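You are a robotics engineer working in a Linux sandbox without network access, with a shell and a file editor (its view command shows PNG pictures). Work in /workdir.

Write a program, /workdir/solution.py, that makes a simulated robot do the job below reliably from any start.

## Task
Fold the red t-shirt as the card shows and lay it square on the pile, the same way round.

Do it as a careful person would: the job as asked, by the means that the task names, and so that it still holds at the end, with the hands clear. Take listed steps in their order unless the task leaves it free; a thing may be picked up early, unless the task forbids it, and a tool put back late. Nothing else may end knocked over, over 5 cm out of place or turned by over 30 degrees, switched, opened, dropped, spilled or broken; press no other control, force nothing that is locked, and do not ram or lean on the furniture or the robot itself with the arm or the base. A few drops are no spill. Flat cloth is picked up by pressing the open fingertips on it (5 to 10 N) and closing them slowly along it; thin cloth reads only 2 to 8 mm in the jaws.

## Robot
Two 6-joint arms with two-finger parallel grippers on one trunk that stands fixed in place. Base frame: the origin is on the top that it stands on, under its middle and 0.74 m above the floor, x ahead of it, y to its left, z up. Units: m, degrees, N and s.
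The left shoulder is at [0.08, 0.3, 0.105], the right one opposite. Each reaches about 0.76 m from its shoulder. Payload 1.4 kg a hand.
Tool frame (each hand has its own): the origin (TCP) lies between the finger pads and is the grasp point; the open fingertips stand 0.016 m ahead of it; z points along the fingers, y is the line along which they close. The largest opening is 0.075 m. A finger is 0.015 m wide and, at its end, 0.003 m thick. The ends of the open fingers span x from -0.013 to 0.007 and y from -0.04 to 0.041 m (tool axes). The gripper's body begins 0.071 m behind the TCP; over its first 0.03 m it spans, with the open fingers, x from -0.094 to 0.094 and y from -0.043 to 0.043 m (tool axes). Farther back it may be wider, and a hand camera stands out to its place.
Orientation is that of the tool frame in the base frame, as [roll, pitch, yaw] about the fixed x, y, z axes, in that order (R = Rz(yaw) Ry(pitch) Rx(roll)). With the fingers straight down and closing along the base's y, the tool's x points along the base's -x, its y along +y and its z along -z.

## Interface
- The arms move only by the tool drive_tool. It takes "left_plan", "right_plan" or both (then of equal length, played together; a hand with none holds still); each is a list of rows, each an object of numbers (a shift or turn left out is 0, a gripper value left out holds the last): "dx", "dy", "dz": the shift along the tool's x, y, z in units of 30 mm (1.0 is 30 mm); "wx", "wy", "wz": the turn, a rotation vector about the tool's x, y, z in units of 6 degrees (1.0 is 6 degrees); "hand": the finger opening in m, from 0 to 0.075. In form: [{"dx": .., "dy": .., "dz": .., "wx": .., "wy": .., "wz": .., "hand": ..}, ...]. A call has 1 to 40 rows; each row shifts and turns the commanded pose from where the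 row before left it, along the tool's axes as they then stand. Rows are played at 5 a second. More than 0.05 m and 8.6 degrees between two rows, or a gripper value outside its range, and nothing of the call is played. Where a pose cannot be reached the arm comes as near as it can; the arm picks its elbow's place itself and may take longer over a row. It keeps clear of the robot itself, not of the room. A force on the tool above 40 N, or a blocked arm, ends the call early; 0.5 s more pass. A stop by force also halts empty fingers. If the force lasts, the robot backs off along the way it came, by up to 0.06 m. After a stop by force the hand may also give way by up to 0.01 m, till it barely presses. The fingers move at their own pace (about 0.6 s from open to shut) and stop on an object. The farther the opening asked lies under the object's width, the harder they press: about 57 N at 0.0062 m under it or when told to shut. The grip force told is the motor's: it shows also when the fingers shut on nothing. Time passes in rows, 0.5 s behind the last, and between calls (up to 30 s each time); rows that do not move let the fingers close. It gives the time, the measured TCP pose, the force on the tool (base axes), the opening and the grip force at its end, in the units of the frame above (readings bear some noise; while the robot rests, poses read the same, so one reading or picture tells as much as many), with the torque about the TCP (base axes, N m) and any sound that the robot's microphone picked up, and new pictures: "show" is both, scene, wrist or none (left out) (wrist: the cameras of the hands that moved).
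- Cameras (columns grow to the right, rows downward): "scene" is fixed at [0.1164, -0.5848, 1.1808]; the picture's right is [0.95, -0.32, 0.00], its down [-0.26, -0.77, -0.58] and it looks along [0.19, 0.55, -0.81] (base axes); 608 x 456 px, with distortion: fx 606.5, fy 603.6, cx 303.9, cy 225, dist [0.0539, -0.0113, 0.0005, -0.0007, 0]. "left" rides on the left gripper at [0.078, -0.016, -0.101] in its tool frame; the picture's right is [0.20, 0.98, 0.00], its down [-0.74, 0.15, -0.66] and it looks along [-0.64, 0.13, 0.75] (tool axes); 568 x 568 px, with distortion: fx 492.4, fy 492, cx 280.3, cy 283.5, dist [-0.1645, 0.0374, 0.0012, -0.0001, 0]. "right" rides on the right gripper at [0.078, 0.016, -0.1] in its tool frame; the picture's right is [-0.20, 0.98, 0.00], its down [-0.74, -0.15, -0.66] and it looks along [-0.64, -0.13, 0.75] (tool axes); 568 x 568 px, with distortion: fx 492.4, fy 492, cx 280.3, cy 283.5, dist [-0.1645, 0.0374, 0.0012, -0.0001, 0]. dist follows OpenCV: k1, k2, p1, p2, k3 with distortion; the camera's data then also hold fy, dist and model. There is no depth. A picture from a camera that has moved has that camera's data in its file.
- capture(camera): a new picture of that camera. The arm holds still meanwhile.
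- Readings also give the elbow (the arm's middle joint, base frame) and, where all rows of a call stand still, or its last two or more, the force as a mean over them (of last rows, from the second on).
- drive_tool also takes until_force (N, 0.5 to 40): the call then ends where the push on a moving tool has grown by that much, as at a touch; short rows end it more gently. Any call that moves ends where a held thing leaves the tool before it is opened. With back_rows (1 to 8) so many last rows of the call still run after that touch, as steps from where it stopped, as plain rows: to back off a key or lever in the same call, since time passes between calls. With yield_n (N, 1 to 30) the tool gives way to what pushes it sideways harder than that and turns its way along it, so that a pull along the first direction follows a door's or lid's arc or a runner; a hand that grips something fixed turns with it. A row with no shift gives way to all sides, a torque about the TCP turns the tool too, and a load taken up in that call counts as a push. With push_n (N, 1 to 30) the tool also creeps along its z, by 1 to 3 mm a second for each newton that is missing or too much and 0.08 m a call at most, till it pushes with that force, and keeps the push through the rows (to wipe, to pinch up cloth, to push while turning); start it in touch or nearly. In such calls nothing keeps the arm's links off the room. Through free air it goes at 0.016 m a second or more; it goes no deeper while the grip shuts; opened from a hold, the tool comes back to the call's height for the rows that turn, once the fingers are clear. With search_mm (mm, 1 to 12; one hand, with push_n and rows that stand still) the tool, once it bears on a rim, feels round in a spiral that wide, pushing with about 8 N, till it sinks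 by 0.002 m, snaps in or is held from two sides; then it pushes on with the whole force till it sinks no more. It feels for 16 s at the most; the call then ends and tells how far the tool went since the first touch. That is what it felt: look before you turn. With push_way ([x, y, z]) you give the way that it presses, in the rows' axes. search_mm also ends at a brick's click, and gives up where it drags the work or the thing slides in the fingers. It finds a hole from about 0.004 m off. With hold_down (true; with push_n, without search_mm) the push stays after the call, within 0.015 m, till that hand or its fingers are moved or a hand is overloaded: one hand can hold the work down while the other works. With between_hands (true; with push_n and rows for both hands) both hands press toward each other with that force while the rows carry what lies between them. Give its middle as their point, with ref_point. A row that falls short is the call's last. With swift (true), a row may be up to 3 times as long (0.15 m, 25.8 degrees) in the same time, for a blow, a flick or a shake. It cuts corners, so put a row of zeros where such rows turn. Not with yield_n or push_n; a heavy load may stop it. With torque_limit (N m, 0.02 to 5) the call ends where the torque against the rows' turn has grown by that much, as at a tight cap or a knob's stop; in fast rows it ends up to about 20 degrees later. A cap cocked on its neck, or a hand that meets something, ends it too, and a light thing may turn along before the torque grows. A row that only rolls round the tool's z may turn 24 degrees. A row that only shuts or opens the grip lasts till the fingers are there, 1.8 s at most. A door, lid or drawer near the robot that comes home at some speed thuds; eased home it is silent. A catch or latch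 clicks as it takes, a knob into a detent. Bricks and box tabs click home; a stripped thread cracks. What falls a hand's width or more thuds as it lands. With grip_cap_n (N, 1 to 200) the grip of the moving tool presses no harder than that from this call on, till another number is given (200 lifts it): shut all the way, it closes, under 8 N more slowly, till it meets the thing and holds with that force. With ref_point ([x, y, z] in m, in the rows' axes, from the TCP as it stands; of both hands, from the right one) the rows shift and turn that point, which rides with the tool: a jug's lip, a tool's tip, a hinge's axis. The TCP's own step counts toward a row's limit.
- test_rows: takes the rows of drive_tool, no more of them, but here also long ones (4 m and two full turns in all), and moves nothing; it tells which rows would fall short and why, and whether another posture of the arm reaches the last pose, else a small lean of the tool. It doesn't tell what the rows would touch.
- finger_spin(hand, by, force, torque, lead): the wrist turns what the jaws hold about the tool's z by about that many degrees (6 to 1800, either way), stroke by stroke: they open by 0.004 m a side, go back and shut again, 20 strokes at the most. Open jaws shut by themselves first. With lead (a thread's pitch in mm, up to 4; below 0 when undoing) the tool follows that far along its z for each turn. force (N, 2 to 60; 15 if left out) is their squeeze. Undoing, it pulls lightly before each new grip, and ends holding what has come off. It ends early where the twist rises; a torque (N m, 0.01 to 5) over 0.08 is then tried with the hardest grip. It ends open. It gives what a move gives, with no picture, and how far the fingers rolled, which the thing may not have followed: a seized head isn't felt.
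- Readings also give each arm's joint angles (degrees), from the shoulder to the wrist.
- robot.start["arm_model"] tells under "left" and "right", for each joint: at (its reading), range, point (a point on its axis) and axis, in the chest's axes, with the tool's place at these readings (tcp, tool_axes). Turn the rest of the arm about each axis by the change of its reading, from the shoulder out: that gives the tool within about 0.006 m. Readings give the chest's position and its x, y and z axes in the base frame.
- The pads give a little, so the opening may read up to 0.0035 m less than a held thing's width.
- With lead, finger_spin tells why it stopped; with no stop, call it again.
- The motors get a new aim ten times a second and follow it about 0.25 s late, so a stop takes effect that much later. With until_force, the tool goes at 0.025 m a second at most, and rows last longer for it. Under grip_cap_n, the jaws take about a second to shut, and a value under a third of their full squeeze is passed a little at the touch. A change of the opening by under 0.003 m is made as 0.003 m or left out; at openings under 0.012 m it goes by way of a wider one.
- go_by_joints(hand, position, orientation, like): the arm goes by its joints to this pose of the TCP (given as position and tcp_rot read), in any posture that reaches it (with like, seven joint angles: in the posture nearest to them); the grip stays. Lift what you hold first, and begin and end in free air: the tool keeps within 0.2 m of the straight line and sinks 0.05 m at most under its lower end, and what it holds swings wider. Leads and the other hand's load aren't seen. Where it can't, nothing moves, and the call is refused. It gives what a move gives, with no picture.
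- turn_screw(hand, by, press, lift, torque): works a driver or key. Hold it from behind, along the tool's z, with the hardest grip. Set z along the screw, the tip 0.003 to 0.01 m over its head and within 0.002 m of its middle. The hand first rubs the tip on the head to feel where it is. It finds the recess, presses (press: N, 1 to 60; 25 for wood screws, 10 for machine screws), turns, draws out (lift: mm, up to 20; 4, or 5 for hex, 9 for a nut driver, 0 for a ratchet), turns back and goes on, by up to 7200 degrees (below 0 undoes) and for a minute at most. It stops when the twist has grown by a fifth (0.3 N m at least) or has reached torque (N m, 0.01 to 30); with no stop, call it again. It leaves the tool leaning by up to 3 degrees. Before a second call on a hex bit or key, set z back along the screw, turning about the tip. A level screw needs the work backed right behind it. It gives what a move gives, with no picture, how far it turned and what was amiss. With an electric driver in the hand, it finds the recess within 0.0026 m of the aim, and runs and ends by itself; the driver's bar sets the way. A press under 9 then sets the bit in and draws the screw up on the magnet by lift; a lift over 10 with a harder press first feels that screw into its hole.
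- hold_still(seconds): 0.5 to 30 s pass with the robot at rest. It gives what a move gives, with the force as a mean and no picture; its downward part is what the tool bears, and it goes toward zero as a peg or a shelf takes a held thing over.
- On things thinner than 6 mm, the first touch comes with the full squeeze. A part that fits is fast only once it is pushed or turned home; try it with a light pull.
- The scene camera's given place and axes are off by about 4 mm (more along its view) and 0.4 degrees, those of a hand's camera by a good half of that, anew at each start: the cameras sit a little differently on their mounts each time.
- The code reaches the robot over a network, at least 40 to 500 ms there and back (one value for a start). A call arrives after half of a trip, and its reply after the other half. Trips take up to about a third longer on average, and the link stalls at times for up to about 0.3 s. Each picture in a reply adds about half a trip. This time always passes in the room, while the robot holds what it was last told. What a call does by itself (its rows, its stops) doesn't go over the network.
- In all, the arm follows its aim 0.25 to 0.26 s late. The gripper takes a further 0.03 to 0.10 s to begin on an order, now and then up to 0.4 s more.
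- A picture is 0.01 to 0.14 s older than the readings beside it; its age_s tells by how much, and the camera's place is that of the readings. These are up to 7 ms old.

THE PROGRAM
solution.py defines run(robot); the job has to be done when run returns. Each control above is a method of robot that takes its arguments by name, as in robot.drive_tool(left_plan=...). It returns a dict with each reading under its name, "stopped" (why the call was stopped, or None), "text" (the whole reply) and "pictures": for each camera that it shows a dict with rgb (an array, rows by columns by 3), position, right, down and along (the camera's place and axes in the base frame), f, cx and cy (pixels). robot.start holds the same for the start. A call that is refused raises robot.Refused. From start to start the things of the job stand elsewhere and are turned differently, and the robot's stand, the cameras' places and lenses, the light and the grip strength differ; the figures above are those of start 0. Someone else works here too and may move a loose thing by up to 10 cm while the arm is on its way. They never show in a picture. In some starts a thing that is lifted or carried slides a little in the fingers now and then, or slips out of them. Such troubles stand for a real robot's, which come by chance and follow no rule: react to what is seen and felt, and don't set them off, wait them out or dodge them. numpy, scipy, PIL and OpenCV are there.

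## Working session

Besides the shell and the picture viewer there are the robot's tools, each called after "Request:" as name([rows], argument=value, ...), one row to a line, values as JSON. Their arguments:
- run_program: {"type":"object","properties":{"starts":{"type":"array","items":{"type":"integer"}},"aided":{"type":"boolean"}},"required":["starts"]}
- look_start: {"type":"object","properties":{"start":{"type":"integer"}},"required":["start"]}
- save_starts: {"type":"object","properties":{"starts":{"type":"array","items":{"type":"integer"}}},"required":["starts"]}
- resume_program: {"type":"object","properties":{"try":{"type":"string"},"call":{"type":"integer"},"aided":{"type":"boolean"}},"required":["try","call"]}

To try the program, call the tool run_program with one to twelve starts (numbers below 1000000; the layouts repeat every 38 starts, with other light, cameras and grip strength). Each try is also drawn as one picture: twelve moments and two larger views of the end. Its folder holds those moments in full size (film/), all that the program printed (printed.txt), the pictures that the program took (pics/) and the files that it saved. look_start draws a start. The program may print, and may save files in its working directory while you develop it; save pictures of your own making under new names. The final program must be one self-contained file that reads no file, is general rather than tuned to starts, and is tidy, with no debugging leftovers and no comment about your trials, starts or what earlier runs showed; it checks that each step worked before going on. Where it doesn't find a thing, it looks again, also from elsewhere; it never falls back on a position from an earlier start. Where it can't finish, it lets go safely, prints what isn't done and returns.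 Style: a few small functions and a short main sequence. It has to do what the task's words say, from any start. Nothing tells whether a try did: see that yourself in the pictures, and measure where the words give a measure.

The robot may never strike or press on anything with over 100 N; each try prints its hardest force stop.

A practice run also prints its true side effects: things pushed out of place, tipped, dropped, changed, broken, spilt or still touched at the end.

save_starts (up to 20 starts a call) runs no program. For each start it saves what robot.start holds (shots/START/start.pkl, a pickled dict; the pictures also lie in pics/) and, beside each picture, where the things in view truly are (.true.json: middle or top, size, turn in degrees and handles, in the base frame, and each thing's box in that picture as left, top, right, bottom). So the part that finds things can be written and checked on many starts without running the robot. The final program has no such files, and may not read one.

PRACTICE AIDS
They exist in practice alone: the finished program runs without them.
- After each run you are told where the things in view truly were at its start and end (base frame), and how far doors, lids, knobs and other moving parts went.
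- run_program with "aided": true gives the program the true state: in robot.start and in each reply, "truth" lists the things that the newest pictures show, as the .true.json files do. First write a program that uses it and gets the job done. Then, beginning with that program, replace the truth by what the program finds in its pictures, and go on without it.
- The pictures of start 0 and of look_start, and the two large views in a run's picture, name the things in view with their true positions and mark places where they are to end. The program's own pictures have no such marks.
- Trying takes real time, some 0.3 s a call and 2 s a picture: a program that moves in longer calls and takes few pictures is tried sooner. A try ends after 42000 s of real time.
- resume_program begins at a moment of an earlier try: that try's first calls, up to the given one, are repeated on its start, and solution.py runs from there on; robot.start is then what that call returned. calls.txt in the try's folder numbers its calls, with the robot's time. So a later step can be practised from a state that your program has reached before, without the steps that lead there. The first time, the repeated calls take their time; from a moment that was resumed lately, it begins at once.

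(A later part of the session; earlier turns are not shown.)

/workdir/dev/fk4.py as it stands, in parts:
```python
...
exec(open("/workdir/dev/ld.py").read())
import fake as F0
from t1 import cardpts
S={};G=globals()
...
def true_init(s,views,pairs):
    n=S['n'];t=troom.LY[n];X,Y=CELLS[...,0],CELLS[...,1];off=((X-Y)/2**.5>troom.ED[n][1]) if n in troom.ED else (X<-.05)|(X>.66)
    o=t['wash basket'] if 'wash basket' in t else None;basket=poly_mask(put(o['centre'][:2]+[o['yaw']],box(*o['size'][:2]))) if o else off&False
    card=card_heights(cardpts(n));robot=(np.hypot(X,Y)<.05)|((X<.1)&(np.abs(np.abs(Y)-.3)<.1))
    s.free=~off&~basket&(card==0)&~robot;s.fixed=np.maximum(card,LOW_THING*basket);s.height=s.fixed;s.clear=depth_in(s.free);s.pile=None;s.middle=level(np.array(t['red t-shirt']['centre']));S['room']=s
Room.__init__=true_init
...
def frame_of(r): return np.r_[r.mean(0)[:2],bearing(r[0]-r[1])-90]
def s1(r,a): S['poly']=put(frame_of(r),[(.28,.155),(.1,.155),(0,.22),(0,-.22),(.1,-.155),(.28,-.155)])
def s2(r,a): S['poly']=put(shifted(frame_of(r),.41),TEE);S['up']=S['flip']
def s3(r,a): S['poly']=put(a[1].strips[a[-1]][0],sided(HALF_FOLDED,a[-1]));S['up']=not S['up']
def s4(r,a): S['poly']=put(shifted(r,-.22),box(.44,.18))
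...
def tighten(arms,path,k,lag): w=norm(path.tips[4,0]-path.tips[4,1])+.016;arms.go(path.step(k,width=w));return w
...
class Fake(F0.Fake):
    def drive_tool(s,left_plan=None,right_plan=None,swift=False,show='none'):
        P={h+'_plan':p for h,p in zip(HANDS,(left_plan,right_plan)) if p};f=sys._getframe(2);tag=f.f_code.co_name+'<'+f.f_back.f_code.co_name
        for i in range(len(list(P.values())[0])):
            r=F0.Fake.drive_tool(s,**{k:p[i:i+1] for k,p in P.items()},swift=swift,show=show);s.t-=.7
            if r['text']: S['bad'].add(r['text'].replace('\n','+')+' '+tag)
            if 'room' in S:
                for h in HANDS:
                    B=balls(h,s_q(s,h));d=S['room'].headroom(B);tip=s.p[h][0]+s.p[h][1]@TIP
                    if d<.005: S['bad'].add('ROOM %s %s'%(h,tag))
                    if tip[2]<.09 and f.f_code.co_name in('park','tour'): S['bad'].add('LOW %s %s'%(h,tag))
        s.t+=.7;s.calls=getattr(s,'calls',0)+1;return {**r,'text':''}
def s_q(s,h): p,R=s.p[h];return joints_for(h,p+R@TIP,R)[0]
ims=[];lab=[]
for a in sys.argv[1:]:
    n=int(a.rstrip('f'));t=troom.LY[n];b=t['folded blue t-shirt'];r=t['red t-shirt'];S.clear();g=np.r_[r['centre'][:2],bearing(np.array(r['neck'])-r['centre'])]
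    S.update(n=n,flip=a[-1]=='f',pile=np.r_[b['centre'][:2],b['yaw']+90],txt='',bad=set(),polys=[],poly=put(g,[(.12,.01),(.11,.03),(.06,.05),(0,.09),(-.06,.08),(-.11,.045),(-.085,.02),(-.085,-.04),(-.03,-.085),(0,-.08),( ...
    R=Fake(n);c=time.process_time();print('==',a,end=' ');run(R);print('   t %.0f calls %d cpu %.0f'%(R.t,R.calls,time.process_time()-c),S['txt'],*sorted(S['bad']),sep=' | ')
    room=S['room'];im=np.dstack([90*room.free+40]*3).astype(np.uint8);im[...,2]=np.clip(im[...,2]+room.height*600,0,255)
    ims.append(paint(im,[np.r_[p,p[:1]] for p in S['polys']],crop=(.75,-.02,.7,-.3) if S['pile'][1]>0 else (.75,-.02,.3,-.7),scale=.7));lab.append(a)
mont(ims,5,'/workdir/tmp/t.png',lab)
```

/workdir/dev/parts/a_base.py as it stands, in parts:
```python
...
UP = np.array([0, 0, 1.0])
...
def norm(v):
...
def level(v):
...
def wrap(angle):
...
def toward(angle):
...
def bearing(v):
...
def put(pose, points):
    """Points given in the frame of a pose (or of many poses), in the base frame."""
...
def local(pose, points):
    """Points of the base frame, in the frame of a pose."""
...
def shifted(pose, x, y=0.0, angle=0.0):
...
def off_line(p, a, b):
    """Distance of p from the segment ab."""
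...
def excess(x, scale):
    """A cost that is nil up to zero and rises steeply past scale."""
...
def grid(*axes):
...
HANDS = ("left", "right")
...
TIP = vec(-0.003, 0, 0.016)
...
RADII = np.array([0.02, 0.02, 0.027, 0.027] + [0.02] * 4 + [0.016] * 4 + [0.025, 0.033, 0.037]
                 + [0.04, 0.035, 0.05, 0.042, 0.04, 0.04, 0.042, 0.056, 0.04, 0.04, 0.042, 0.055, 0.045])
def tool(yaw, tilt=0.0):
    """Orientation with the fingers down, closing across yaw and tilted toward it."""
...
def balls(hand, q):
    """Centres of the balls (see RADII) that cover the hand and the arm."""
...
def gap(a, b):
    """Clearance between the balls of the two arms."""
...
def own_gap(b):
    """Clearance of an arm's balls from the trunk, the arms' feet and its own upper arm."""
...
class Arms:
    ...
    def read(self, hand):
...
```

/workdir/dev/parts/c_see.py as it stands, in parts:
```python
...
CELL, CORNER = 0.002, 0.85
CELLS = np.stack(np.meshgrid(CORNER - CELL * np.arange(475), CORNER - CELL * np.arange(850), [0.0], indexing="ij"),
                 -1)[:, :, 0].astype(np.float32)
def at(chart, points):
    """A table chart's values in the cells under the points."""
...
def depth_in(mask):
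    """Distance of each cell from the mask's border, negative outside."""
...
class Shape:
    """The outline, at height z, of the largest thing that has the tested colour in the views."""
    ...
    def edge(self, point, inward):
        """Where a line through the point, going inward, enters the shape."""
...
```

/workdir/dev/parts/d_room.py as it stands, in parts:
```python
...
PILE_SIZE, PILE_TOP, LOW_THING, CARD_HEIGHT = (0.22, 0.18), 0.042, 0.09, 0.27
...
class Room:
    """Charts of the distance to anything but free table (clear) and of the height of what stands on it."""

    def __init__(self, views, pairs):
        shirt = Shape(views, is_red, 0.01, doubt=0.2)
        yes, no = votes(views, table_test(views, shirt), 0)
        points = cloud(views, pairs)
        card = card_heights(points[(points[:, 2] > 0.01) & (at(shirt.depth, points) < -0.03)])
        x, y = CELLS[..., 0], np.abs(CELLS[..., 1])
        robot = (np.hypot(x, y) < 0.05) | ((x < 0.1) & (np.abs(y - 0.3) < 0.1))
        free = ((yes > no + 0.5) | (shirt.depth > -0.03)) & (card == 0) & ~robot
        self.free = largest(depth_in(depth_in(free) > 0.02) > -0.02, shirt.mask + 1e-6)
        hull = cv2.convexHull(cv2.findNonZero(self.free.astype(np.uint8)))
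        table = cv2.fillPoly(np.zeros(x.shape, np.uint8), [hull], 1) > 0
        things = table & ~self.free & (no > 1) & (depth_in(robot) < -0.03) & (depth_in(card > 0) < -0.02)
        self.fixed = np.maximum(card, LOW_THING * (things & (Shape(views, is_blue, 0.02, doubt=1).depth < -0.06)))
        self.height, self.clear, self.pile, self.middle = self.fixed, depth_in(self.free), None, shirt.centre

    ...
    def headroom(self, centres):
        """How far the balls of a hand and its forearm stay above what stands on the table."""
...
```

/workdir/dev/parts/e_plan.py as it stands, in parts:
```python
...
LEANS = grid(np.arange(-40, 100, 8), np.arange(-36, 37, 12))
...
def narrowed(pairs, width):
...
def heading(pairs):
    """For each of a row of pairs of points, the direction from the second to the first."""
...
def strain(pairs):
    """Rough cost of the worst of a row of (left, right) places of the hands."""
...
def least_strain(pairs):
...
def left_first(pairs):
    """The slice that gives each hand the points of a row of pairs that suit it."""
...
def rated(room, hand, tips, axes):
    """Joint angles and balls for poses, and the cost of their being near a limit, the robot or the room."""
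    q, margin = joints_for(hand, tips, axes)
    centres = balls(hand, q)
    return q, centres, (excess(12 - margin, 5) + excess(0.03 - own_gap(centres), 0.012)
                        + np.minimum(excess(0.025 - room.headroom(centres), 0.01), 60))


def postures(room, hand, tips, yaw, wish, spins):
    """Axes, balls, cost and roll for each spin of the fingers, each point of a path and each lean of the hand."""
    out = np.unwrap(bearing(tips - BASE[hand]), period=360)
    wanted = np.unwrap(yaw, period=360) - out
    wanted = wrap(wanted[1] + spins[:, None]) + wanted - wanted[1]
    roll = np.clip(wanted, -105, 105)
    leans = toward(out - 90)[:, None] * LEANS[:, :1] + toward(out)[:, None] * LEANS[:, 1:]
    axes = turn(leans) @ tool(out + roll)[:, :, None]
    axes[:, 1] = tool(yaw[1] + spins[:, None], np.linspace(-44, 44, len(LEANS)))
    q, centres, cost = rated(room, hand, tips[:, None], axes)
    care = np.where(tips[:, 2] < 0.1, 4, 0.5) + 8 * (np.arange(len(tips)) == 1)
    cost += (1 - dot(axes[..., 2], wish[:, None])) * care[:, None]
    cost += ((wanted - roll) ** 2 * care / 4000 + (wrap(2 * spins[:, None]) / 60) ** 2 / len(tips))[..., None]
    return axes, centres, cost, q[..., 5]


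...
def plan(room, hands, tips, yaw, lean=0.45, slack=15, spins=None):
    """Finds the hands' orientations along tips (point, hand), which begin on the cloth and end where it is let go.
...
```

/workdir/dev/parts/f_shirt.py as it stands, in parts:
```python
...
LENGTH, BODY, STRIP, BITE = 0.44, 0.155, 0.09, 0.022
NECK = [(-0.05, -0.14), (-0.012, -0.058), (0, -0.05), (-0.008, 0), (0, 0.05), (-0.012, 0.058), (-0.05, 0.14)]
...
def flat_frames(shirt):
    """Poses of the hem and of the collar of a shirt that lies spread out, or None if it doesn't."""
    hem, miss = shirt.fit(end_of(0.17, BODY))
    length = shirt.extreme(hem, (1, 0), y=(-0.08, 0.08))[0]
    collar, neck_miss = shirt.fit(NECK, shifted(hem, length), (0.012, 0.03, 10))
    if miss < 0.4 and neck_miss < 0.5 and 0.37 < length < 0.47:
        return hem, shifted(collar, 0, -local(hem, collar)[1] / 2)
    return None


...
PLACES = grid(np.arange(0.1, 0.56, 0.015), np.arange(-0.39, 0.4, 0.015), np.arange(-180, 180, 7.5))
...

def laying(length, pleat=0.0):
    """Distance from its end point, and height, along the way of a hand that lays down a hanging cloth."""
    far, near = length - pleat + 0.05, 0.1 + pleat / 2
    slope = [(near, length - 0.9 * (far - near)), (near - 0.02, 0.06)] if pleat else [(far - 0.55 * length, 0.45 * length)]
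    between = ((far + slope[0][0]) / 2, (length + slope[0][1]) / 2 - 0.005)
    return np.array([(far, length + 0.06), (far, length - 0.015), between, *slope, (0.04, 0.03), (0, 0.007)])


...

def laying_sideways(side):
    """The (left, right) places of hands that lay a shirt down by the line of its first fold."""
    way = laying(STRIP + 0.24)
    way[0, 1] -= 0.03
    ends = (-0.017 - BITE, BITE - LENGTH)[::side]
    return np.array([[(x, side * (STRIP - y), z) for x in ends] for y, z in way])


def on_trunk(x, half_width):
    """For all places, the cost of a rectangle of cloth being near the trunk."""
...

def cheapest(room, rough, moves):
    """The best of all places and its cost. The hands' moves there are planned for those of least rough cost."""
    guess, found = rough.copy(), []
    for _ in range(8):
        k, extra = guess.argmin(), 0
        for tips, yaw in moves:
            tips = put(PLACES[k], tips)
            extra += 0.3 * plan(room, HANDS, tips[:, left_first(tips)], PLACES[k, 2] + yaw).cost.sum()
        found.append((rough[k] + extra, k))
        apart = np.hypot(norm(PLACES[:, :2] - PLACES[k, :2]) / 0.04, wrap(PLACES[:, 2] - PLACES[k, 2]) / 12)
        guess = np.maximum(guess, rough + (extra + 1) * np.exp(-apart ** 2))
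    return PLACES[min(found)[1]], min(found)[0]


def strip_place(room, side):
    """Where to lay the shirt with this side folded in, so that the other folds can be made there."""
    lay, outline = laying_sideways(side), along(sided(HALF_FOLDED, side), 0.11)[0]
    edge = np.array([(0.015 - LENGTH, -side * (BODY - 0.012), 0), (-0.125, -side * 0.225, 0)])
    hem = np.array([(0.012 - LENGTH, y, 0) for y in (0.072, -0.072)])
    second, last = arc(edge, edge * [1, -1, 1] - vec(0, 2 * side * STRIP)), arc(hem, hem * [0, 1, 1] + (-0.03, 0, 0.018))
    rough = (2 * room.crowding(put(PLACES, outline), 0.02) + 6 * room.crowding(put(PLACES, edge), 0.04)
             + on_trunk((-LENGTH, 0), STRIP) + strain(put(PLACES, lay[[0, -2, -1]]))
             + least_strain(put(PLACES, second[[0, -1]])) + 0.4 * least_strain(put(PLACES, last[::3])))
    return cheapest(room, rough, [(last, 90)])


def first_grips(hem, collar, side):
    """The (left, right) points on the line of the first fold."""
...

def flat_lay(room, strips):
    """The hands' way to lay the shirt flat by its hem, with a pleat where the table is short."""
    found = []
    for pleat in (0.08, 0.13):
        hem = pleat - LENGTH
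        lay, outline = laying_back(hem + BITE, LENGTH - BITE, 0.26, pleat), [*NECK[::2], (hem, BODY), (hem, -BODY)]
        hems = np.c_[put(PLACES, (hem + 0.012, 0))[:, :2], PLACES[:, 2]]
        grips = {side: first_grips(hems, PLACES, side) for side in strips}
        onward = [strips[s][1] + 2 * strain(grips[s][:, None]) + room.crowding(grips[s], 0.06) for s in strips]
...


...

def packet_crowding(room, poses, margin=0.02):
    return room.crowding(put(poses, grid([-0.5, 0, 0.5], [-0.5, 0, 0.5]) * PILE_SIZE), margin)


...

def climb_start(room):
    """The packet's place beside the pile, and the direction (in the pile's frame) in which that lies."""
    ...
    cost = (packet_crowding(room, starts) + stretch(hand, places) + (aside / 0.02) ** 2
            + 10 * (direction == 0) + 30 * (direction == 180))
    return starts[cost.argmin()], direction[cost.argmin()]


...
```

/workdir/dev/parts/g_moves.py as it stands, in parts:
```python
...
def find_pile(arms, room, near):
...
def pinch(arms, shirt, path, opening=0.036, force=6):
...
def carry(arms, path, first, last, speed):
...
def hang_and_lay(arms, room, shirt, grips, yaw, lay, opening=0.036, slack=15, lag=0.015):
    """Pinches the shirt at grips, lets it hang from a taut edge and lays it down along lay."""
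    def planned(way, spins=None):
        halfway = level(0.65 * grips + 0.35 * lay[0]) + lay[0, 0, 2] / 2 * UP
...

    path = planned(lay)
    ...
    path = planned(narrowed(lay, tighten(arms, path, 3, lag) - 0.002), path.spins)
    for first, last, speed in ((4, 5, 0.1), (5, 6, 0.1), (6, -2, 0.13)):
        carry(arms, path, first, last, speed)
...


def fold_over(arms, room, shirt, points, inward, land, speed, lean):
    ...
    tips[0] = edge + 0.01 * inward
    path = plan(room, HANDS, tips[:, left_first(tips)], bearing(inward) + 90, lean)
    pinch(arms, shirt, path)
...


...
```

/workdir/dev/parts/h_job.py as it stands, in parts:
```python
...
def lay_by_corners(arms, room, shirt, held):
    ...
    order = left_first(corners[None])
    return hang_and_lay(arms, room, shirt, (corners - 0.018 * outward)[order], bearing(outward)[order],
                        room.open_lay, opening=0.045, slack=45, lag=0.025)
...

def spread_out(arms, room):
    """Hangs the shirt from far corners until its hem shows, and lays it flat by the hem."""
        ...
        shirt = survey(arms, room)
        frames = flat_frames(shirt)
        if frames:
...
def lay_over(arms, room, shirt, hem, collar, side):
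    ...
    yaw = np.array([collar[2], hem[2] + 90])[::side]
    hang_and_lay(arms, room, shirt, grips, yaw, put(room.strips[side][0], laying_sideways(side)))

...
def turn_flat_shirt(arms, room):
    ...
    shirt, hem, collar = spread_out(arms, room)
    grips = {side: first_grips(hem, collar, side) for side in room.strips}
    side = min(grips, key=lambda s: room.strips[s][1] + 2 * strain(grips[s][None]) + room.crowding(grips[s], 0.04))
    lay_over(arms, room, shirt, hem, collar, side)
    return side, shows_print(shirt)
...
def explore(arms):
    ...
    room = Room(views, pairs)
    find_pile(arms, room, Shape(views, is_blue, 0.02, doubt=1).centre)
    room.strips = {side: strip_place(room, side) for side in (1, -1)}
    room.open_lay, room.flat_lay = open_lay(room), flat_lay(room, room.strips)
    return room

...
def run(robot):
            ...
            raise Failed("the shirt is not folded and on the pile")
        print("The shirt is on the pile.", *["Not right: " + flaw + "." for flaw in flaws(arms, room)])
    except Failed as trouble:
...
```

```bash
cd /workdir/dev; sed -i "s/S\['bad'\].add('ROOM %s %s'%(h,tag))/S['bad'].add('ROOM %s step%d %.2f'%(h,len(S['polys']),d))/; s#mont(ims,5,'/workdir/tmp/t.png',lab)#mont(ims,5,'/workdir/tmp/t%s.png'%os.environ.get('K',''),lab)#; s/^import fake as F0/import fake as F0,os/" fk4.py
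export OMP_NUM_THREADS=1 OPENBLAS_NUM_THREADS=1
(K=2 python3 fk4.py 0 1 2 3 5 7 8 13 14 15 16 17 18 22 23 24 27 29 30 32 36 37 > /tmp/a.txt 2>&1 &  python3 fk4.py 4 9 20 33 28 6 31 10 25 12 19 21 35 11f 26f 34f 34 > /tmp/b.txt 2>&1; wait); cat /tmp/a.txt /tmp/b.txt | sed 's/The shirt is on the pile.//' | paste - - | cut -c1-250
```

```text
== 0 	   t 334 calls 161 cpu 18 |  8 7 6 5 1 12 0 2 0 0 dir 90 aside 0.00 | ARMS press_on<press_on | ROOM right step5 0.00
== 1 	   t 336 calls 161 cpu 17 |  8 11 8 7 1 20 0 2 0 1 dir 90 aside 0.00 | ARMS press_on<press_on | ROOM left step1 -0.01 | ROOM left step5 -0.17 | ROOM left step9 -0.00 | ROOM left step9 -0.01 | ROOM left step9 -0.02 | ROOM right step5 -0.00
== 2 	   t 338 calls 161 cpu 17 |  4 7 6 5 1 13 0 2 0 3 dir 90 aside 0.00 | ARMS press_on<press_on | ROOM right step5 -0.00
== 3 	   t 336 calls 161 cpu 17 |  6 7 4 3 1 32 0 2 0 2 dir 90 aside 0.00 | ROOM left step0 0.00 | left SELF carry<fold_over | left SELF pinch<fold_over | left SELF press_on<press_on
== 5 	   t 343 calls 161 cpu 18 |  9 13 15 13 1 20 0 3 0 0 dir 90 aside -0.00 | ROOM left step0 -0.00 | ROOM left step0 -0.02 | ROOM left step0 -0.07 | ROOM left step0 -0.10 | ROOM left step0 -0.11 | ROOM left step3 0.00 | ROOM left step7 -0.01 | ROO
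== 7 	   t 335 calls 161 cpu 18 |  7 10 8 7 1 13 0 2 0 4 dir 90 aside 0.00 | ARMS press_on<press_on | ROOM right step5 -0.00
== 8 	   t 336 calls 161 cpu 16 |  6 7 6 6 1 13 0 2 0 2 dir 90 aside -0.00 | ARMS press_on<press_on | ROOM right step5 -0.00
== 13 	   t 340 calls 161 cpu 15 |  7 7 6 6 1 11 0 2 0 3 dir 90 aside -0.00
== 14 	   t 342 calls 161 cpu 17 |  12 7 6 6 1 12 0 2 0 0 dir 90 aside 0.00 | ARMS press_on<press_on | ROOM left step2 -0.05 | ROOM left step3 -0.06 | ROOM right step5 0.00 | left SELF pinch<fold_over | left SELF press_on<press_on | right SELF carry<
== 15 	   t 334 calls 161 cpu 16 |  6 7 7 7 1 12 0 2 0 2 dir 90 aside -0.00 | ARMS press_on<press_on | ROOM left step0 -0.02 | ROOM left step0 -0.07 | ROOM left step0 -0.08 | ROOM left step0 -0.10 | ROOM left step0 -0.11 | ROOM left step0 0.00 | ROOM
== 16 	   t 337 calls 161 cpu 19 |  6 7 6 5 1 12 0 2 0 0 dir 90 aside -0.00 | ARMS press_on<press_on | ROOM left step0 -0.00 | ROOM left step0 -0.02 | ROOM left step0 -0.09 | ROOM right step5 0.00 | left SELF pinch<fold_over | left SELF press_on<pres
== 17 	   t 337 calls 161 cpu 19 |  5 7 6 5 1 12 0 2 0 4 dir 90 aside -0.00 | ARMS press_on<press_on | ROOM left step0 -0.01 | ROOM right step5 0.00
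== 18 	   t 337 calls 161 cpu 18 |  6 7 6 6 1 11 0 2 0 1 dir 90 aside 0.00 | ROOM left step1 0.00
== 22 	   t 335 calls 161 cpu 18 |  7 7 5 5 1 12 0 2 0 4 dir 90 aside 0.00 | ROOM right step5 0.00
== 23 	   t 334 calls 161 cpu 19 |  8 7 6 6 1 13 0 2 0 1 dir 90 aside 0.00 | ARMS press_on<press_on | ROOM right step5 -0.00
== 24 	   t 335 calls 161 cpu 18 |  5 7 6 6 1 14 0 2 0 2 dir 90 aside -0.01 | ARMS press_on<press_on | ROOM right step5 -0.00
== 27 	   t 334 calls 161 cpu 18 |  6 7 6 5 1 12 0 2 0 2 dir 90 aside -0.00 | ARMS press_on<press_on
== 29 	   t 337 calls 161 cpu 20 |  6 7 6 5 1 12 0 2 0 0 dir 90 aside 0.01 | ARMS press_on<press_on | left SELF pinch<fold_over | left SELF press_on<press_on
== 30 	   t 337 calls 161 cpu 19 |  42 7 9 8 1 18 0 2 0 0 dir 90 aside -0.00 | ARMS press_on<press_on | ROOM left step5 -0.01 | ROOM left step5 -0.03 | ROOM left step9 -0.01 | ROOM left step9 0.00 | ROOM right step5 -0.00 | right SELF carry<hang_and_
== 32 	   t 336 calls 161 cpu 19 |  10 7 6 6 1 12 0 2 0 3 dir 90 aside -0.00 | ARMS press_on<press_on | ROOM left step0 -0.01 | ROOM left step0 -0.04 | ROOM left step1 -0.00 | ROOM right step5 0.00
== 36 	   t 334 calls 161 cpu 19 |  7 8 6 6 1 11 0 2 0 0 dir 90 aside -0.00 | ROOM left step0 -0.00 | ROOM left step0 -0.02 | ROOM left step0 -0.06 | ROOM left step0 -0.08 | ROOM left step0 -0.10 | ROOM left step0 -0.12 | ROOM left step0 0.00 | ROOM 
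== 37 	   t 340 calls 161 cpu 19 |  8 7 6 6 1 12 0 2 0 2 dir 90 aside -0.02 | ARMS press_on<press_on | ROOM right step5 0.00 | left SELF pinch<fold_over | left SELF press_on<press_on
== 4 	   t 340 calls 161 cpu 18 |  5 13 8 7 1 19 0 2 0 1 dir 90 aside -0.04 | ROOM right step5 -0.00
== 9 	   t 347 calls 161 cpu 17 |  6 14 5 5 1 13 0 2 0 5 dir 90 aside -0.00 | ROOM right step0 0.00
== 20 	   t 344 calls 161 cpu 16 |  6 13 4 4 1 12 0 2 0 4 dir 90 aside 0.00 | ROOM right step0 0.00 | ROOM right step1 0.00
== 33 	   t 337 calls 161 cpu 17 |  7 13 4 3 1 11 0 2 0 2 dir 90 aside -0.00 | ROOM right step0 -0.00 | ROOM right step1 -0.00
== 28 	   t 333 calls 161 cpu 16 |  17 7 9 8 2 27 0 3 0 0 dir 90 aside -0.00 | ARMS carry<fold_over | ROOM left step7 -0.01 | left SELF carry<fold_over | left SELF pinch<fold_over | left SELF press_on<press_on | left SELF+ARMS carry<fold_over | right
== 6 	   t 329 calls 161 cpu 16 |  43 7 6 6 1 11 0 3 0 0 dir 90 aside 0.00 | ARMS carry<fold_over | ARMS press_on<press_on | left SELF pinch<fold_over | left SELF press_on<press_on | right SELF carry<hang_and_lay
== 31 	   t 335 calls 161 cpu 17 |  41 7 8 8 1 33 0 1 0 0 dir 90 aside -0.00 | ROOM left step0 0.00 | ROOM left step2 -0.00 | left SELF carry<fold_over | left SELF pinch<fold_over | left SELF press_on<press_on | right SELF carry<hang_and_lay
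== 10 	   t 335 calls 161 cpu 15 |  42 7 6 6 1 11 0 3 0 0 dir 90 aside -0.00 | ARMS carry<fold_over | ARMS press_on<press_on | ROOM left step7 -0.01 | left SELF pinch<fold_over | left SELF press_on<press_on | right SELF carry<hang_and_lay
== 25 	   t 333 calls 161 cpu 16 |  42 6 6 6 1 11 0 2 0 0 dir 90 aside 0.00 | ARMS carry<fold_over | ARMS press_on<press_on | left SELF pinch<fold_over | left SELF press_on<press_on | right SELF carry<hang_and_lay
== 12 	   t 341 calls 161 cpu 17 |  11 7 8 8 1 33 0 3 1 1 dir -90 aside -0.00 | ROOM left step7 -0.01 | ROOM left step8 0.00 | left SELF carry<fold_over | left SELF pinch<fold_over | left SELF press_on<press_on | right SELF carry<hang_and_lay
== 19 	   t 335 calls 161 cpu 18 |  9 7 6 6 1 20 0 3 0 0 dir 90 aside 0.00 | ARMS press_on<press_on | ROOM left step10 -0.01 | ROOM left step10 -0.02 | ROOM left step5 -0.02 | ROOM left step5 -0.07 | ROOM left step7 -0.01 | ROOM left step7 0.00 | ROO
== 21 	   t 337 calls 161 cpu 19 |  7 7 6 5 1 12 0 2 0 4 dir 90 aside 0.00 | ARMS press_on<press_on | ROOM right step5 0.00 | left SELF pinch<fold_over | left SELF press_on<press_on
== 35 	   t 337 calls 161 cpu 19 |  7 11 6 6 1 12 0 2 0 4 dir 90 aside 0.00 | ARMS press_on<press_on | ROOM left step0 0.00 | ROOM left step9 0.00 | left SELF pinch<fold_over | left SELF press_on<press_on
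== 11f 	   t 309 calls 144 cpu 17 |  4 7 4 1 7 0 1 0 0 dir -90 aside 0.01 | ROOM left step1 -0.02 | ROOM left step1 -0.03 | ROOM left step1 -0.04
== 26f 	   t 303 calls 143 cpu 18 |  6 7 4 1 7 0 1 0 0 dir 90 aside -0.00 | left SELF pinch<hang_and_lay | left SELF press_on<press_on
== 34f 	   t 304 calls 144 cpu 17 |  4 6 4 1 7 0 1 0 13 dir -90 aside 0.00
== 34 	   t 340 calls 162 cpu 19 |  4 6 4 3 1 7 0 1 0 13 dir -90 aside 0.00
```

View /workdir/tmp/t.png

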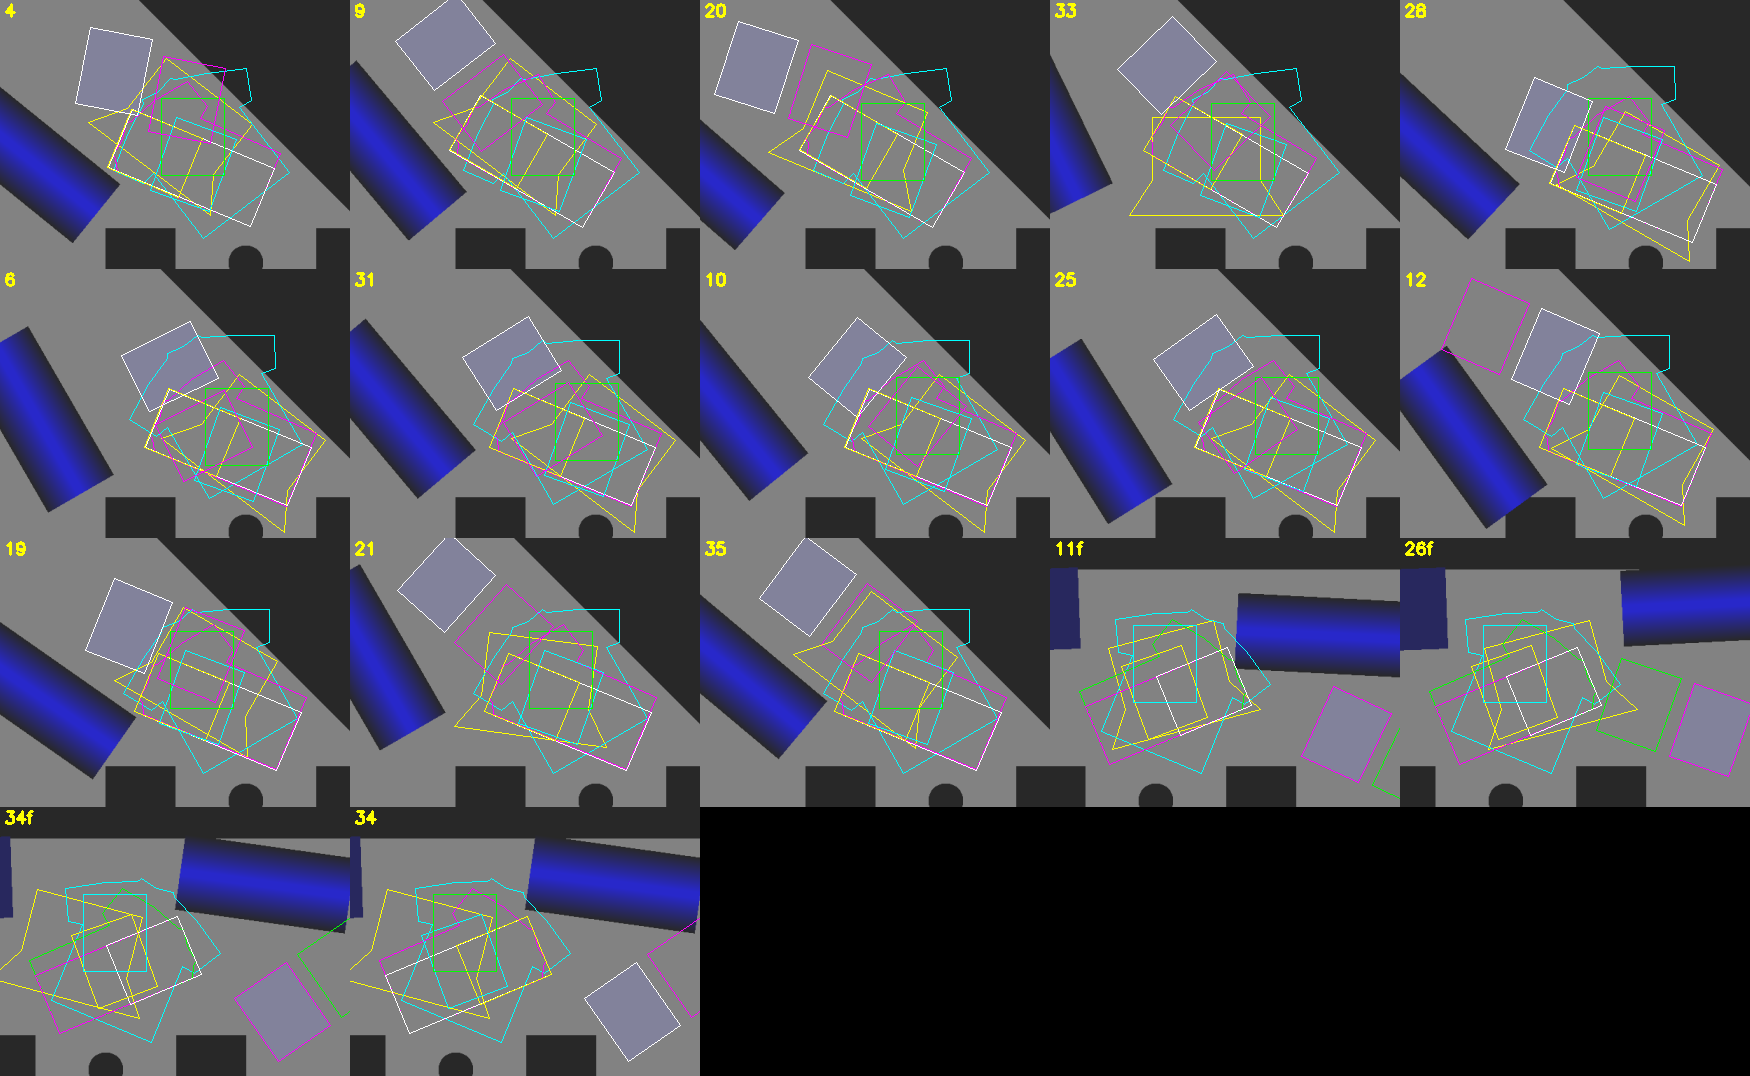

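```bash
cd /workdir/dev; python3 - <<'E'
s=open('fk4.py').read()
a=s.index("            if r['text']");b=s.index("        s.t+=.7")
s=s[:a]+'''            if 'room' in S:
                B={h:balls(h,s_q(s,h)) for h in HANDS};worse=lambda k,d:d<-.004 and S['bad'].__setitem__(k,min(d,S['bad'].get(k,0)))
                w='%d:%s%s'%(len(S['polys']),f.f_code.co_name[:5],'H'*(show=='wrist' and f.f_code.co_name=='press_on'))
                worse('ARMS'+w,gap(*B.values()));worse('LIM'+w,-.01*('LIMIT' in r['text']))
                for h in HANDS:
                    worse('ROOM'+h[0]+w,S['room'].headroom(B[h]));worse('SELF'+h[0]+w,own_gap(B[h]))
                    if f.f_code.co_name in('park','tour') or w[-1]=='H': worse('LOW'+h[0]+w,(s.p[h][0]+s.p[h][1]@TIP)[2]-.09)
'''+s[b:]
s=s.replace("bad=set()","bad={}").replace("*sorted(S['bad']),sep=' | ')","*['%s %d'%(k,v*1e3) for k,v in S['bad'].items()],sep=' | ')")
open('fk4.py','w').write(s)
E
cat > all4.sh <<'E'
export OMP_NUM_THREADS=1 OPENBLAS_NUM_THREADS=1
(K=2 python3 fk4.py ${1:-0 1 2 3 5 7 8 13 14 15 16 17 18 22 23 24 27 29 30 32 36 37} > /tmp/a.txt 2>&1 &  python3 fk4.py ${2:-4 9 20 33 28 6 31 10 25 12 19 21 11f 26f 34f} > /tmp/b.txt 2>&1; wait); cat /tmp/a.txt /tmp/b.txt | sed 's/The shirt is on the pile.//; s/t [0-9]* calls [0-9]* cpu [0-9]* |//; s/aside //' | paste - - | tr -s ' \t' ' ' | cut -c1-220
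E
bash all4.sh "1 5 14 15 16 30 32 36" "28 6 31 12 19 11f 4"
```

```text
== 1 8 11 8 7 1 20 0 2 0 1 dir 90 0.00 | ROOMl1:pressH -7 | ROOMl5:let_g -172 | ROOMl9:pressH -15 | ROOMl9:park -7
== 5 9 13 15 13 1 20 0 3 0 0 dir 90 -0.00 | ROOMl0:carry -110 | SELFl0:carry -8 | ROOMr1:press -5 | ROOMr1:pinch -5 | ROOMl7:press -6 | ROOMl7:pinch -6
== 14 12 7 6 6 1 12 0 2 0 0 dir 90 0.00 | SELFr0:carry -30 | ROOMl2:let_g -50 | ROOMl3:let_g -62 | ARMS5:press -13
== 15 6 7 7 7 1 12 0 2 0 2 dir 90 -0.00 | ROOMl0:carry -112 | ROOMl1:pressH -13 | ARMS5:press -13
== 16 6 7 6 5 1 12 0 2 0 0 dir 90 -0.00 | ROOMl0:let_g -88 | ARMS5:press -13
== 30 42 7 9 8 1 18 0 2 0 0 dir 90 -0.00 | SELFr0:carry -17 | ARMS5:press -12 | ROOMl5:let_g -33 | ROOMl9:park -5
== 32 10 7 6 6 1 12 0 2 0 3 dir 90 -0.00 | ROOMl0:carry -41 | ROOMl0:let_g -41 | ARMS5:press -13
== 36 7 8 6 6 1 11 0 2 0 0 dir 90 -0.00 | ROOMl0:carry -119
== 28 17 7 9 8 2 27 0 3 0 0 dir 90 -0.00 | SELFr0:carry -20 | ARMS5:carry -4 | SELFl5:carry -4 | ROOMl7:press -6 | ROOMl7:pinch -6
== 6 43 7 6 6 1 11 0 3 0 0 dir 90 0.00 | SELFr0:carry -16 | ARMS5:press -14
== 31 41 7 8 8 1 33 0 1 0 0 dir 90 -0.00 | SELFr0:carry -17 | SELFl5:press -19 | SELFl5:pinch -19 | SELFl5:carry -9
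== 12 11 7 8 8 1 33 0 3 1 1 dir -90 -0.00 | SELFr0:carry -30 | SELFl5:press -20 | SELFl5:pinch -20 | SELFl5:carry -9 | ROOMl7:press -8 | ROOMl7:pinch -8
== 19 9 7 6 6 1 20 0 3 0 0 dir 90 0.00 | ARMS5:press -12 | ROOMl5:let_g -67 | ROOMl7:press -8 | ROOMl7:pinch -8 | ROOMl10:park -21
== 11f 4 7 4 1 7 0 1 0 0 dir -90 0.01 | ROOMl1:press -44 | ROOMl1:pinch -24
== 4 5 13 8 7 1 19 0 2 0 1 dir 90 -0.04
```

```bash
cd /workdir/dev; python3 - <<'E'
def sub(f,*pairs):
    s=open(f).read()
    for a,b in zip(pairs[::2],pairs[1::2]):
        assert a in s,(f,a[:60]);s=s.replace(a,b)
    open(f,'w').write(s)
def between(f,a,b,new):
    s=open(f).read();i=s.index(a);j=s.index(b,i) if b else len(s);open(f,'w').write(s[:i]+new+s[j:])
open('ed.py','w').write('''def sub(f,*pairs):
    f='/workdir/dev/'+f;s=open(f).read()
    for a,b in zip(pairs[::2],pairs[1::2]):
        assert a in s,(f,a[:60]);s=s.replace(a,b)
    open(f,'w').write(s)
def between(f,a,b,new):
    f='/workdir/dev/'+f;s=open(f).read();i=s.index(a);j=s.index(b,i) if b else len(s);open(f,'w').write(s[:i]+new+s[j:])
''')
between('parts/d_room.py','        self.fixed = ',None,'''        blue = Shape(views, is_blue, 0.02, doubt=1)
        self.fixed = np.maximum(card, LOW_THING * (things & (blue.depth < -0.06)))
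        self.middle = shirt.centre
        self.set_pile(np.r_[blue.centre[:2], 0])

    def set_pile(self, pile):
        under = (np.abs(local(pile, CELLS)[..., :2]) < np.divide(PILE_SIZE, 2)).all(-1)
        height = np.maximum(self.fixed, PILE_TOP * under)[::5, ::5, None]
        self.space = ndimage.distance_transform_edt(height <= 5 * CELL * np.arange(45), 5 * CELL)
        self.pile, self.clear = pile, depth_in(self.free & ~under)

    def crowding(self, points, margin):
        """Cost of points that have less than margin of free table round them, summed over the last axis."""
        return ((np.clip(margin - at(self.clear, points), 0, 0.12) / 0.025) ** 2).sum(-1)

    def clearance(self, centres):
        """How far the balls of a hand, without its fingers, and of its arm stay from the table and what is on it."""
        centres = centres[..., 4:24, :]
        cells = np.rint((centres * [-1, -1, 1] + [CORNER, CORNER, 0]) / (5 * CELL)).astype(int)
        cells = np.moveaxis(np.clip(cells, 0, np.array(self.space.shape) - 1), -1, 0)
        return (np.minimum(self.space[tuple(cells)], centres[..., 2]) - RADII[4:24]).min(-1)


''')
sub('parts/d_room.py','"""Charts of the distance to anything but free table (clear) and of the height of what stands on it."""','"""Charts of the distance to anything but free table (clear) and to what stands on the table (space)."""')
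sub('parts/e_plan.py','room.headroom(centres)','room.clearance(centres)','axes[:, 1] = tool(yaw[1] + spins[:, None], np.linspace(-44, 44, len(LEANS)))','axes[:, :2] = tool(yaw[1] + spins[:, None], np.linspace(-44, 44, len(LEANS)))[:, None]')
between('parts/f_shirt.py','def laying(','def laying_sideways','''def laying(length, far):
    """Distance from its end point, and height, along the way of a hand that lays down a hanging cloth.

    The hand starts at far; if that is less than the cloth's length, the rest is laid as a pleat.
    """
    near = 0.125 + (length - far) / 2
    slope = [(far - 0.55 * length, 0.45 * length)]
    if far < length:
        slope = [(near, length - 0.9 * (far - near)), (near - 0.02, 0.06)]
    between = ((far + slope[0][0]) / 2, (length + slope[0][1]) / 2 - 0.005)
    return np.array([(far, length + 0.06), (far, length - 0.015), between, *slope, (0.04, 0.03), (0, 0.007)])


def laying_back(end, length, far, width):
    """The (left, right) places of hands that lay a cloth down along -x."""
    return np.array([[(end + x, y, z) for y in (width / 2, -width / 2)] for x, z in laying(length, far)])


''')
sub('parts/f_shirt.py','way = laying(STRIP + 0.24)','way = laying(STRIP + 0.24, STRIP + 0.29)')
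between('parts/f_shirt.py','def cheapest(','def strip_place','''def cheapest(rough, exact):
    """The least cost of all places, and that place. The exact cost is added for those of least rough cost."""
    guess, found = rough.copy(), []
    for _ in range(7):
        k = guess.argmin()
        extra = 0.5 * exact(PLACES[k]).cost.sum()
        found.append((rough[k] + extra, k))
        apart = np.hypot(norm(PLACES[:, :2] - PLACES[k, :2]) / 0.04, wrap(PLACES[:, 2] - PLACES[k, 2]) / 12)
        guess = np.maximum(guess, rough + extra * np.exp(-apart ** 2))
    return min(found)[0], PLACES[min(found)[1]]


def plan_fold(room, tips, yaw, lean):
    return plan(room, HANDS, tips[:, left_first(tips)], yaw, lean)


def plan_hang(room, grips, yaw, lay, slack=15, spins=None):
    """A path that lifts the shirt by its grips, spreads the hands above the start of lay, and goes along that."""
    halfway = level(0.65 * grips + 0.35 * lay[0]) + lay[0, 0, 2] / 2 * UP
    loose = min(norm(grips[0] - grips[1]), norm(lay[0, 0] - lay[0, 1]))
    tips = np.r_[[grips], narrowed(np.array([halfway, lay[0]]), loose), lay]
    return plan(room, HANDS, tips, yaw + heading(tips) - heading(tips)[0], slack=slack, spins=spins)


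''')
sub('parts/f_shirt.py','return cheapest(room, rough, [(last, 90)])','return cheapest(rough, lambda place: plan_fold(room, put(place, last), place[2] + 90, 0.45))')
between('parts/f_shirt.py','def flat_lay(','def packet_crowding','''def flat_lay(room, grips, yaw):
    """The hands' way to lay the shirt flat by its hem, with a pleat where the table is short."""
    found = []
    for length in (0.41, 0.365, 0.32):
        lay = laying_back(BITE - length, LENGTH - BITE, length - BITE, 0.26)
        hems = np.c_[put(PLACES, (-length, 0))[:, :2], PLACES[:, 2]]
        onward = [cost + first_cost(room, hems, PLACES, side) for side, (cost, _) in room.strips.items()]
        rough = (strain(put(PLACES, lay[[0, -2, -1]])) + on_trunk((-length, 0), BODY) + np.min(onward, 0)
                 + 0.5 * room.crowding(put(PLACES, [*NECK[::2], (-length, BODY), (-length, -BODY)]), 0.02)
                 + 0.1 * room.crowding(put(PLACES, [(-0.15, 0.22), (-0.15, -0.22)]), 0))
        cost, place = cheapest(rough, lambda place: plan_hang(room, grips, yaw, put(place, lay)))
        found.append((cost + excess(LENGTH - length, 0.05), put(place, lay)))
    return min(found, key=lambda option: option[0])[1]


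def open_lay(room, grips, yaw):
    """The hands' way to lay the shirt down by its cuffs, so that they can reach its hem afterwards."""
    lay, hem = laying_back(-0.28, 0.28, 0.33, 0.455), put(PLACES, [(0, BODY), (0, -BODY)])
    lay[0, :, 2] = 0.4
    rough = (strain(put(PLACES, lay[[0, -2, -1]])) + on_trunk((-0.28, 0), 0.22)
             + room.crowding(hem, 0.07) + 2 * least_strain(hem[:, None]) + 3 * room.crowding(put(PLACES, lay[-1]), 0.05)
             + room.crowding(put(PLACES, grid([-0.056, -0.14, -0.224], [-0.15, -0.05, 0.05, 0.15])), 0))
    return put(cheapest(rough, lambda place: plan_hang(room, grips, yaw, put(place, lay), 45))[1], lay)


''')
sub('parts/f_shirt.py','''def flat_lay(''','''def first_cost(room, hem, collar, side):
    grips = first_grips(hem, collar, side)
    return 2 * strain(grips[..., None, :, :]) + room.crowding(grips, 0.06)


def flat_lay(''','def climb_start(room):','def climb_start(room, packet):','''            + 10 * (direction == 0) + 30 * (direction == 180))''','''            + 10 * (direction == 0) + 30 * (direction == 180)
            + 100 * (off_line(level(room.pile), level(packet), places) < 0.12))''','and 0.37 < length < 0.47','and 0.28 < length < 0.47')
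between('parts/g_moves.py','    def planned(','    for first, last','''    path = plan_hang(room, grips, yaw, lay, slack)
    pinch(arms, shirt, path, opening)
    carry(arms, path, 2, 4, 0.2)
    path = plan_hang(room, grips, yaw, narrowed(lay, tighten(arms, path, 3, lag) - 0.002), spins=path.spins)
''')
sub('parts/g_moves.py','plan(room, HANDS, tips[:, left_first(tips)], bearing(inward) + 90, lean)','plan_fold(room, tips, bearing(inward) + 90, lean)')
between('parts/h_job.py','    return hang_and_lay(arms, room, shirt, (corners','def spread_out','''    grips, yaw = (corners - 0.018 * outward)[order], bearing(outward)[order]
    return hang_and_lay(arms, room, shirt, grips, yaw, open_lay(room, grips, yaw), opening=0.045, slack=45, lag=0.025)


def lay_by_hem(arms, room, shirt, hem):
    inward, yaw = toward(hem[2]), hem[2] + 90
    grips = np.array([shirt.edge(point, inward) + 0.01 * inward for point in put(hem, [(0, 0.13), (0, -0.13)])])
    grips = grips[left_first(grips[None])]
    return hang_and_lay(arms, room, shirt, grips, yaw, flat_lay(room, grips, yaw))


''')
sub('parts/h_job.py','frames = flat_frames(shirt)','frames = by_hem and flat_frames(shirt)','room.strips[side][0], laying','room.strips[side][1], laying',
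'''    grips = {side: first_grips(hem, collar, side) for side in room.strips}
    side = min(grips, key=lambda s: room.strips[s][1] + 2 * strain(grips[s][None]) + room.crowding(grips[s], 0.04))
''','''    side = min(room.strips, key=lambda s: room.strips[s][0] + first_cost(room, hem, collar, s))
''','climb_start(room)','climb_start(room, near)','find_pile(arms, room, Shape(views, is_blue, 0.02, doubt=1).centre)','find_pile(arms, room, room.pile)','    room.open_lay, room.flat_lay = open_lay(room), flat_lay(room, room.strips)\n','')
sub('fk4.py',"s.height=s.fixed;s.clear=depth_in(s.free);s.pile=None;","s.set_pile(S['pile']);","headroom","clearance","a[1].strips[a[-1]][0]","a[1].strips[a[-1]][1]","room.height*600","room.fixed*600",
"def s2(r,a): S['poly']=put(shifted(frame_of(r),.41),TEE);S['up']=S['flip']","def s2(r,a): T=TEE.copy();T[T[:,0]<-.4,0]=-S['L'];S['poly']=put(shifted(frame_of(r),S['L']-BITE),T);S['up']=S['flip'];S['txt']+=' L%.2f'%S['L']\n_fl=flat_lay\ndef flat_lay(*a): l=_fl(*a);S['L']=norm(level(l[0]-l[-1]))[0]+BITE;return l")
E
bash all4.sh "1 5 14 15 16 30 32 36 34f" "28 6 31 12 19 11f 4 10 25"
```

```text
== 1 15 21 L0.41 7 7 18 51 0 2 0 2 dir 90 0.00 | SELFr0:carry -12 | ROOMl4:park -25 | ROOMl5:park -16 | ROOMl6:tour -16
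== 5 9 23 L0.37 8 6 3 28 0 6 0 0 dir 90 -0.00 | ROOMl0:carry -20 | SELFl0:carry -10 | ROOMr1:press -5 | ROOMr1:pinch -5 | ROOMl7:press -5 | ROOMl7:pinch -5
== 14 8 24 L0.36 7 8 4 54 0 3 0 0 dir 90 0.00 | ROOMl1:press -6 | ROOMl1:pinch -6 | ROOMl4:press -5 | ROOMl4:pinch -5 | ROOMl7:press -6 | ROOMl7:pinch -6
== 15 8 13 L0.41 8 9 29 40 0 3 0 2 dir 90 -0.00 | ROOMl0:carry -33 | SELFl5:pressH -6
== 16 7 13 L0.41 5 4 52 30 0 3 0 0 dir 90 -0.00
== 30 12 14 L0.41 8 7 140 63 0 2 0 1 dir 90 -0.00
== 32 10 16 L0.41 6 6 20 33 0 3 0 3 dir 90 -0.00
== 36 11 16 L0.41 5 6 18 36 0 5 0 0 dir 90 -0.00
== 34f 4 22 L0.41 4 12 12 0 2 1 49 dir -90 0.00 | LIM8:let_g -10
== 28 12 21 L0.36 5 5 52 39 0 3 0 0 dir 90 -0.00 | SELFr0:carry -12 | ROOMl1:press -6 | ROOMl1:pinch -6 | ROOMl7:press -6 | ROOMl7:pinch -6
== 6 12 24 L0.36 7 10 3 48 0 2 0 0 dir 90 0.00 | SELFr0:carry -13 | ROOMl1:press -6 | ROOMl1:pinch -6 | SELFr2:park -4 | ARMS5:pressH -21 | ARMS5:press -19
== 31 12 22 L0.36 6 10 3 48 0 2 0 0 dir 90 -0.00 | SELFr0:carry -12 | ROOMl1:press -6 | ROOMl1:pinch -6 | SELFr2:park -4 | ARMS5:pressH -21 | ARMS5:press -19
== 12 16 20 L0.36 7 10 3 45 0 4 0 0 dir 90 -0.02 | SELFr0:carry -13 | ARMS5:pressH -21 | ARMS5:press -20 | ROOMl7:press -16 | ROOMl7:pinch -16
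== 19 13 22 L0.41 7 6 30 50 0 7 0 0 dir 90 0.00 | SELFr0:carry -13 | ROOMl4:park -6 | ROOMl7:press -5 | ROOMl7:pinch -5 | ROOMl10:park -6
== 11f 5 42 L0.41 10 20 20 0 2 0 0 dir 90 0.03 | ROOMr3:press -5 | ARMS4:pressH -6 | ROOMr4:press -11 | ROOMr4:pinch -11
== 4 6 12 L0.37 5 5 2 18 0 7 0 1 dir 90 -0.04
== 10 14 22 L0.36 7 10 3 48 0 3 0 0 dir 90 -0.00 | SELFr0:carry -12 | ROOMl1:press -6 | ROOMl1:pinch -6 | SELFr2:park -4 | ARMS5:pressH -21 | ARMS5:press -19 | ROOMl7:press -16 | ROOMl7:pinch -16
== 25 14 19 L0.36 6 6 4 39 0 2 0 0 dir 90 0.00 | SELFr0:carry -12 | ROOMl1:press -6 | ROOMl1:pinch -6 | ROOMl4:press -10 | ROOMl4:pinch -10 | ARMS5:pressH -19 | ARMS5:press -20
```

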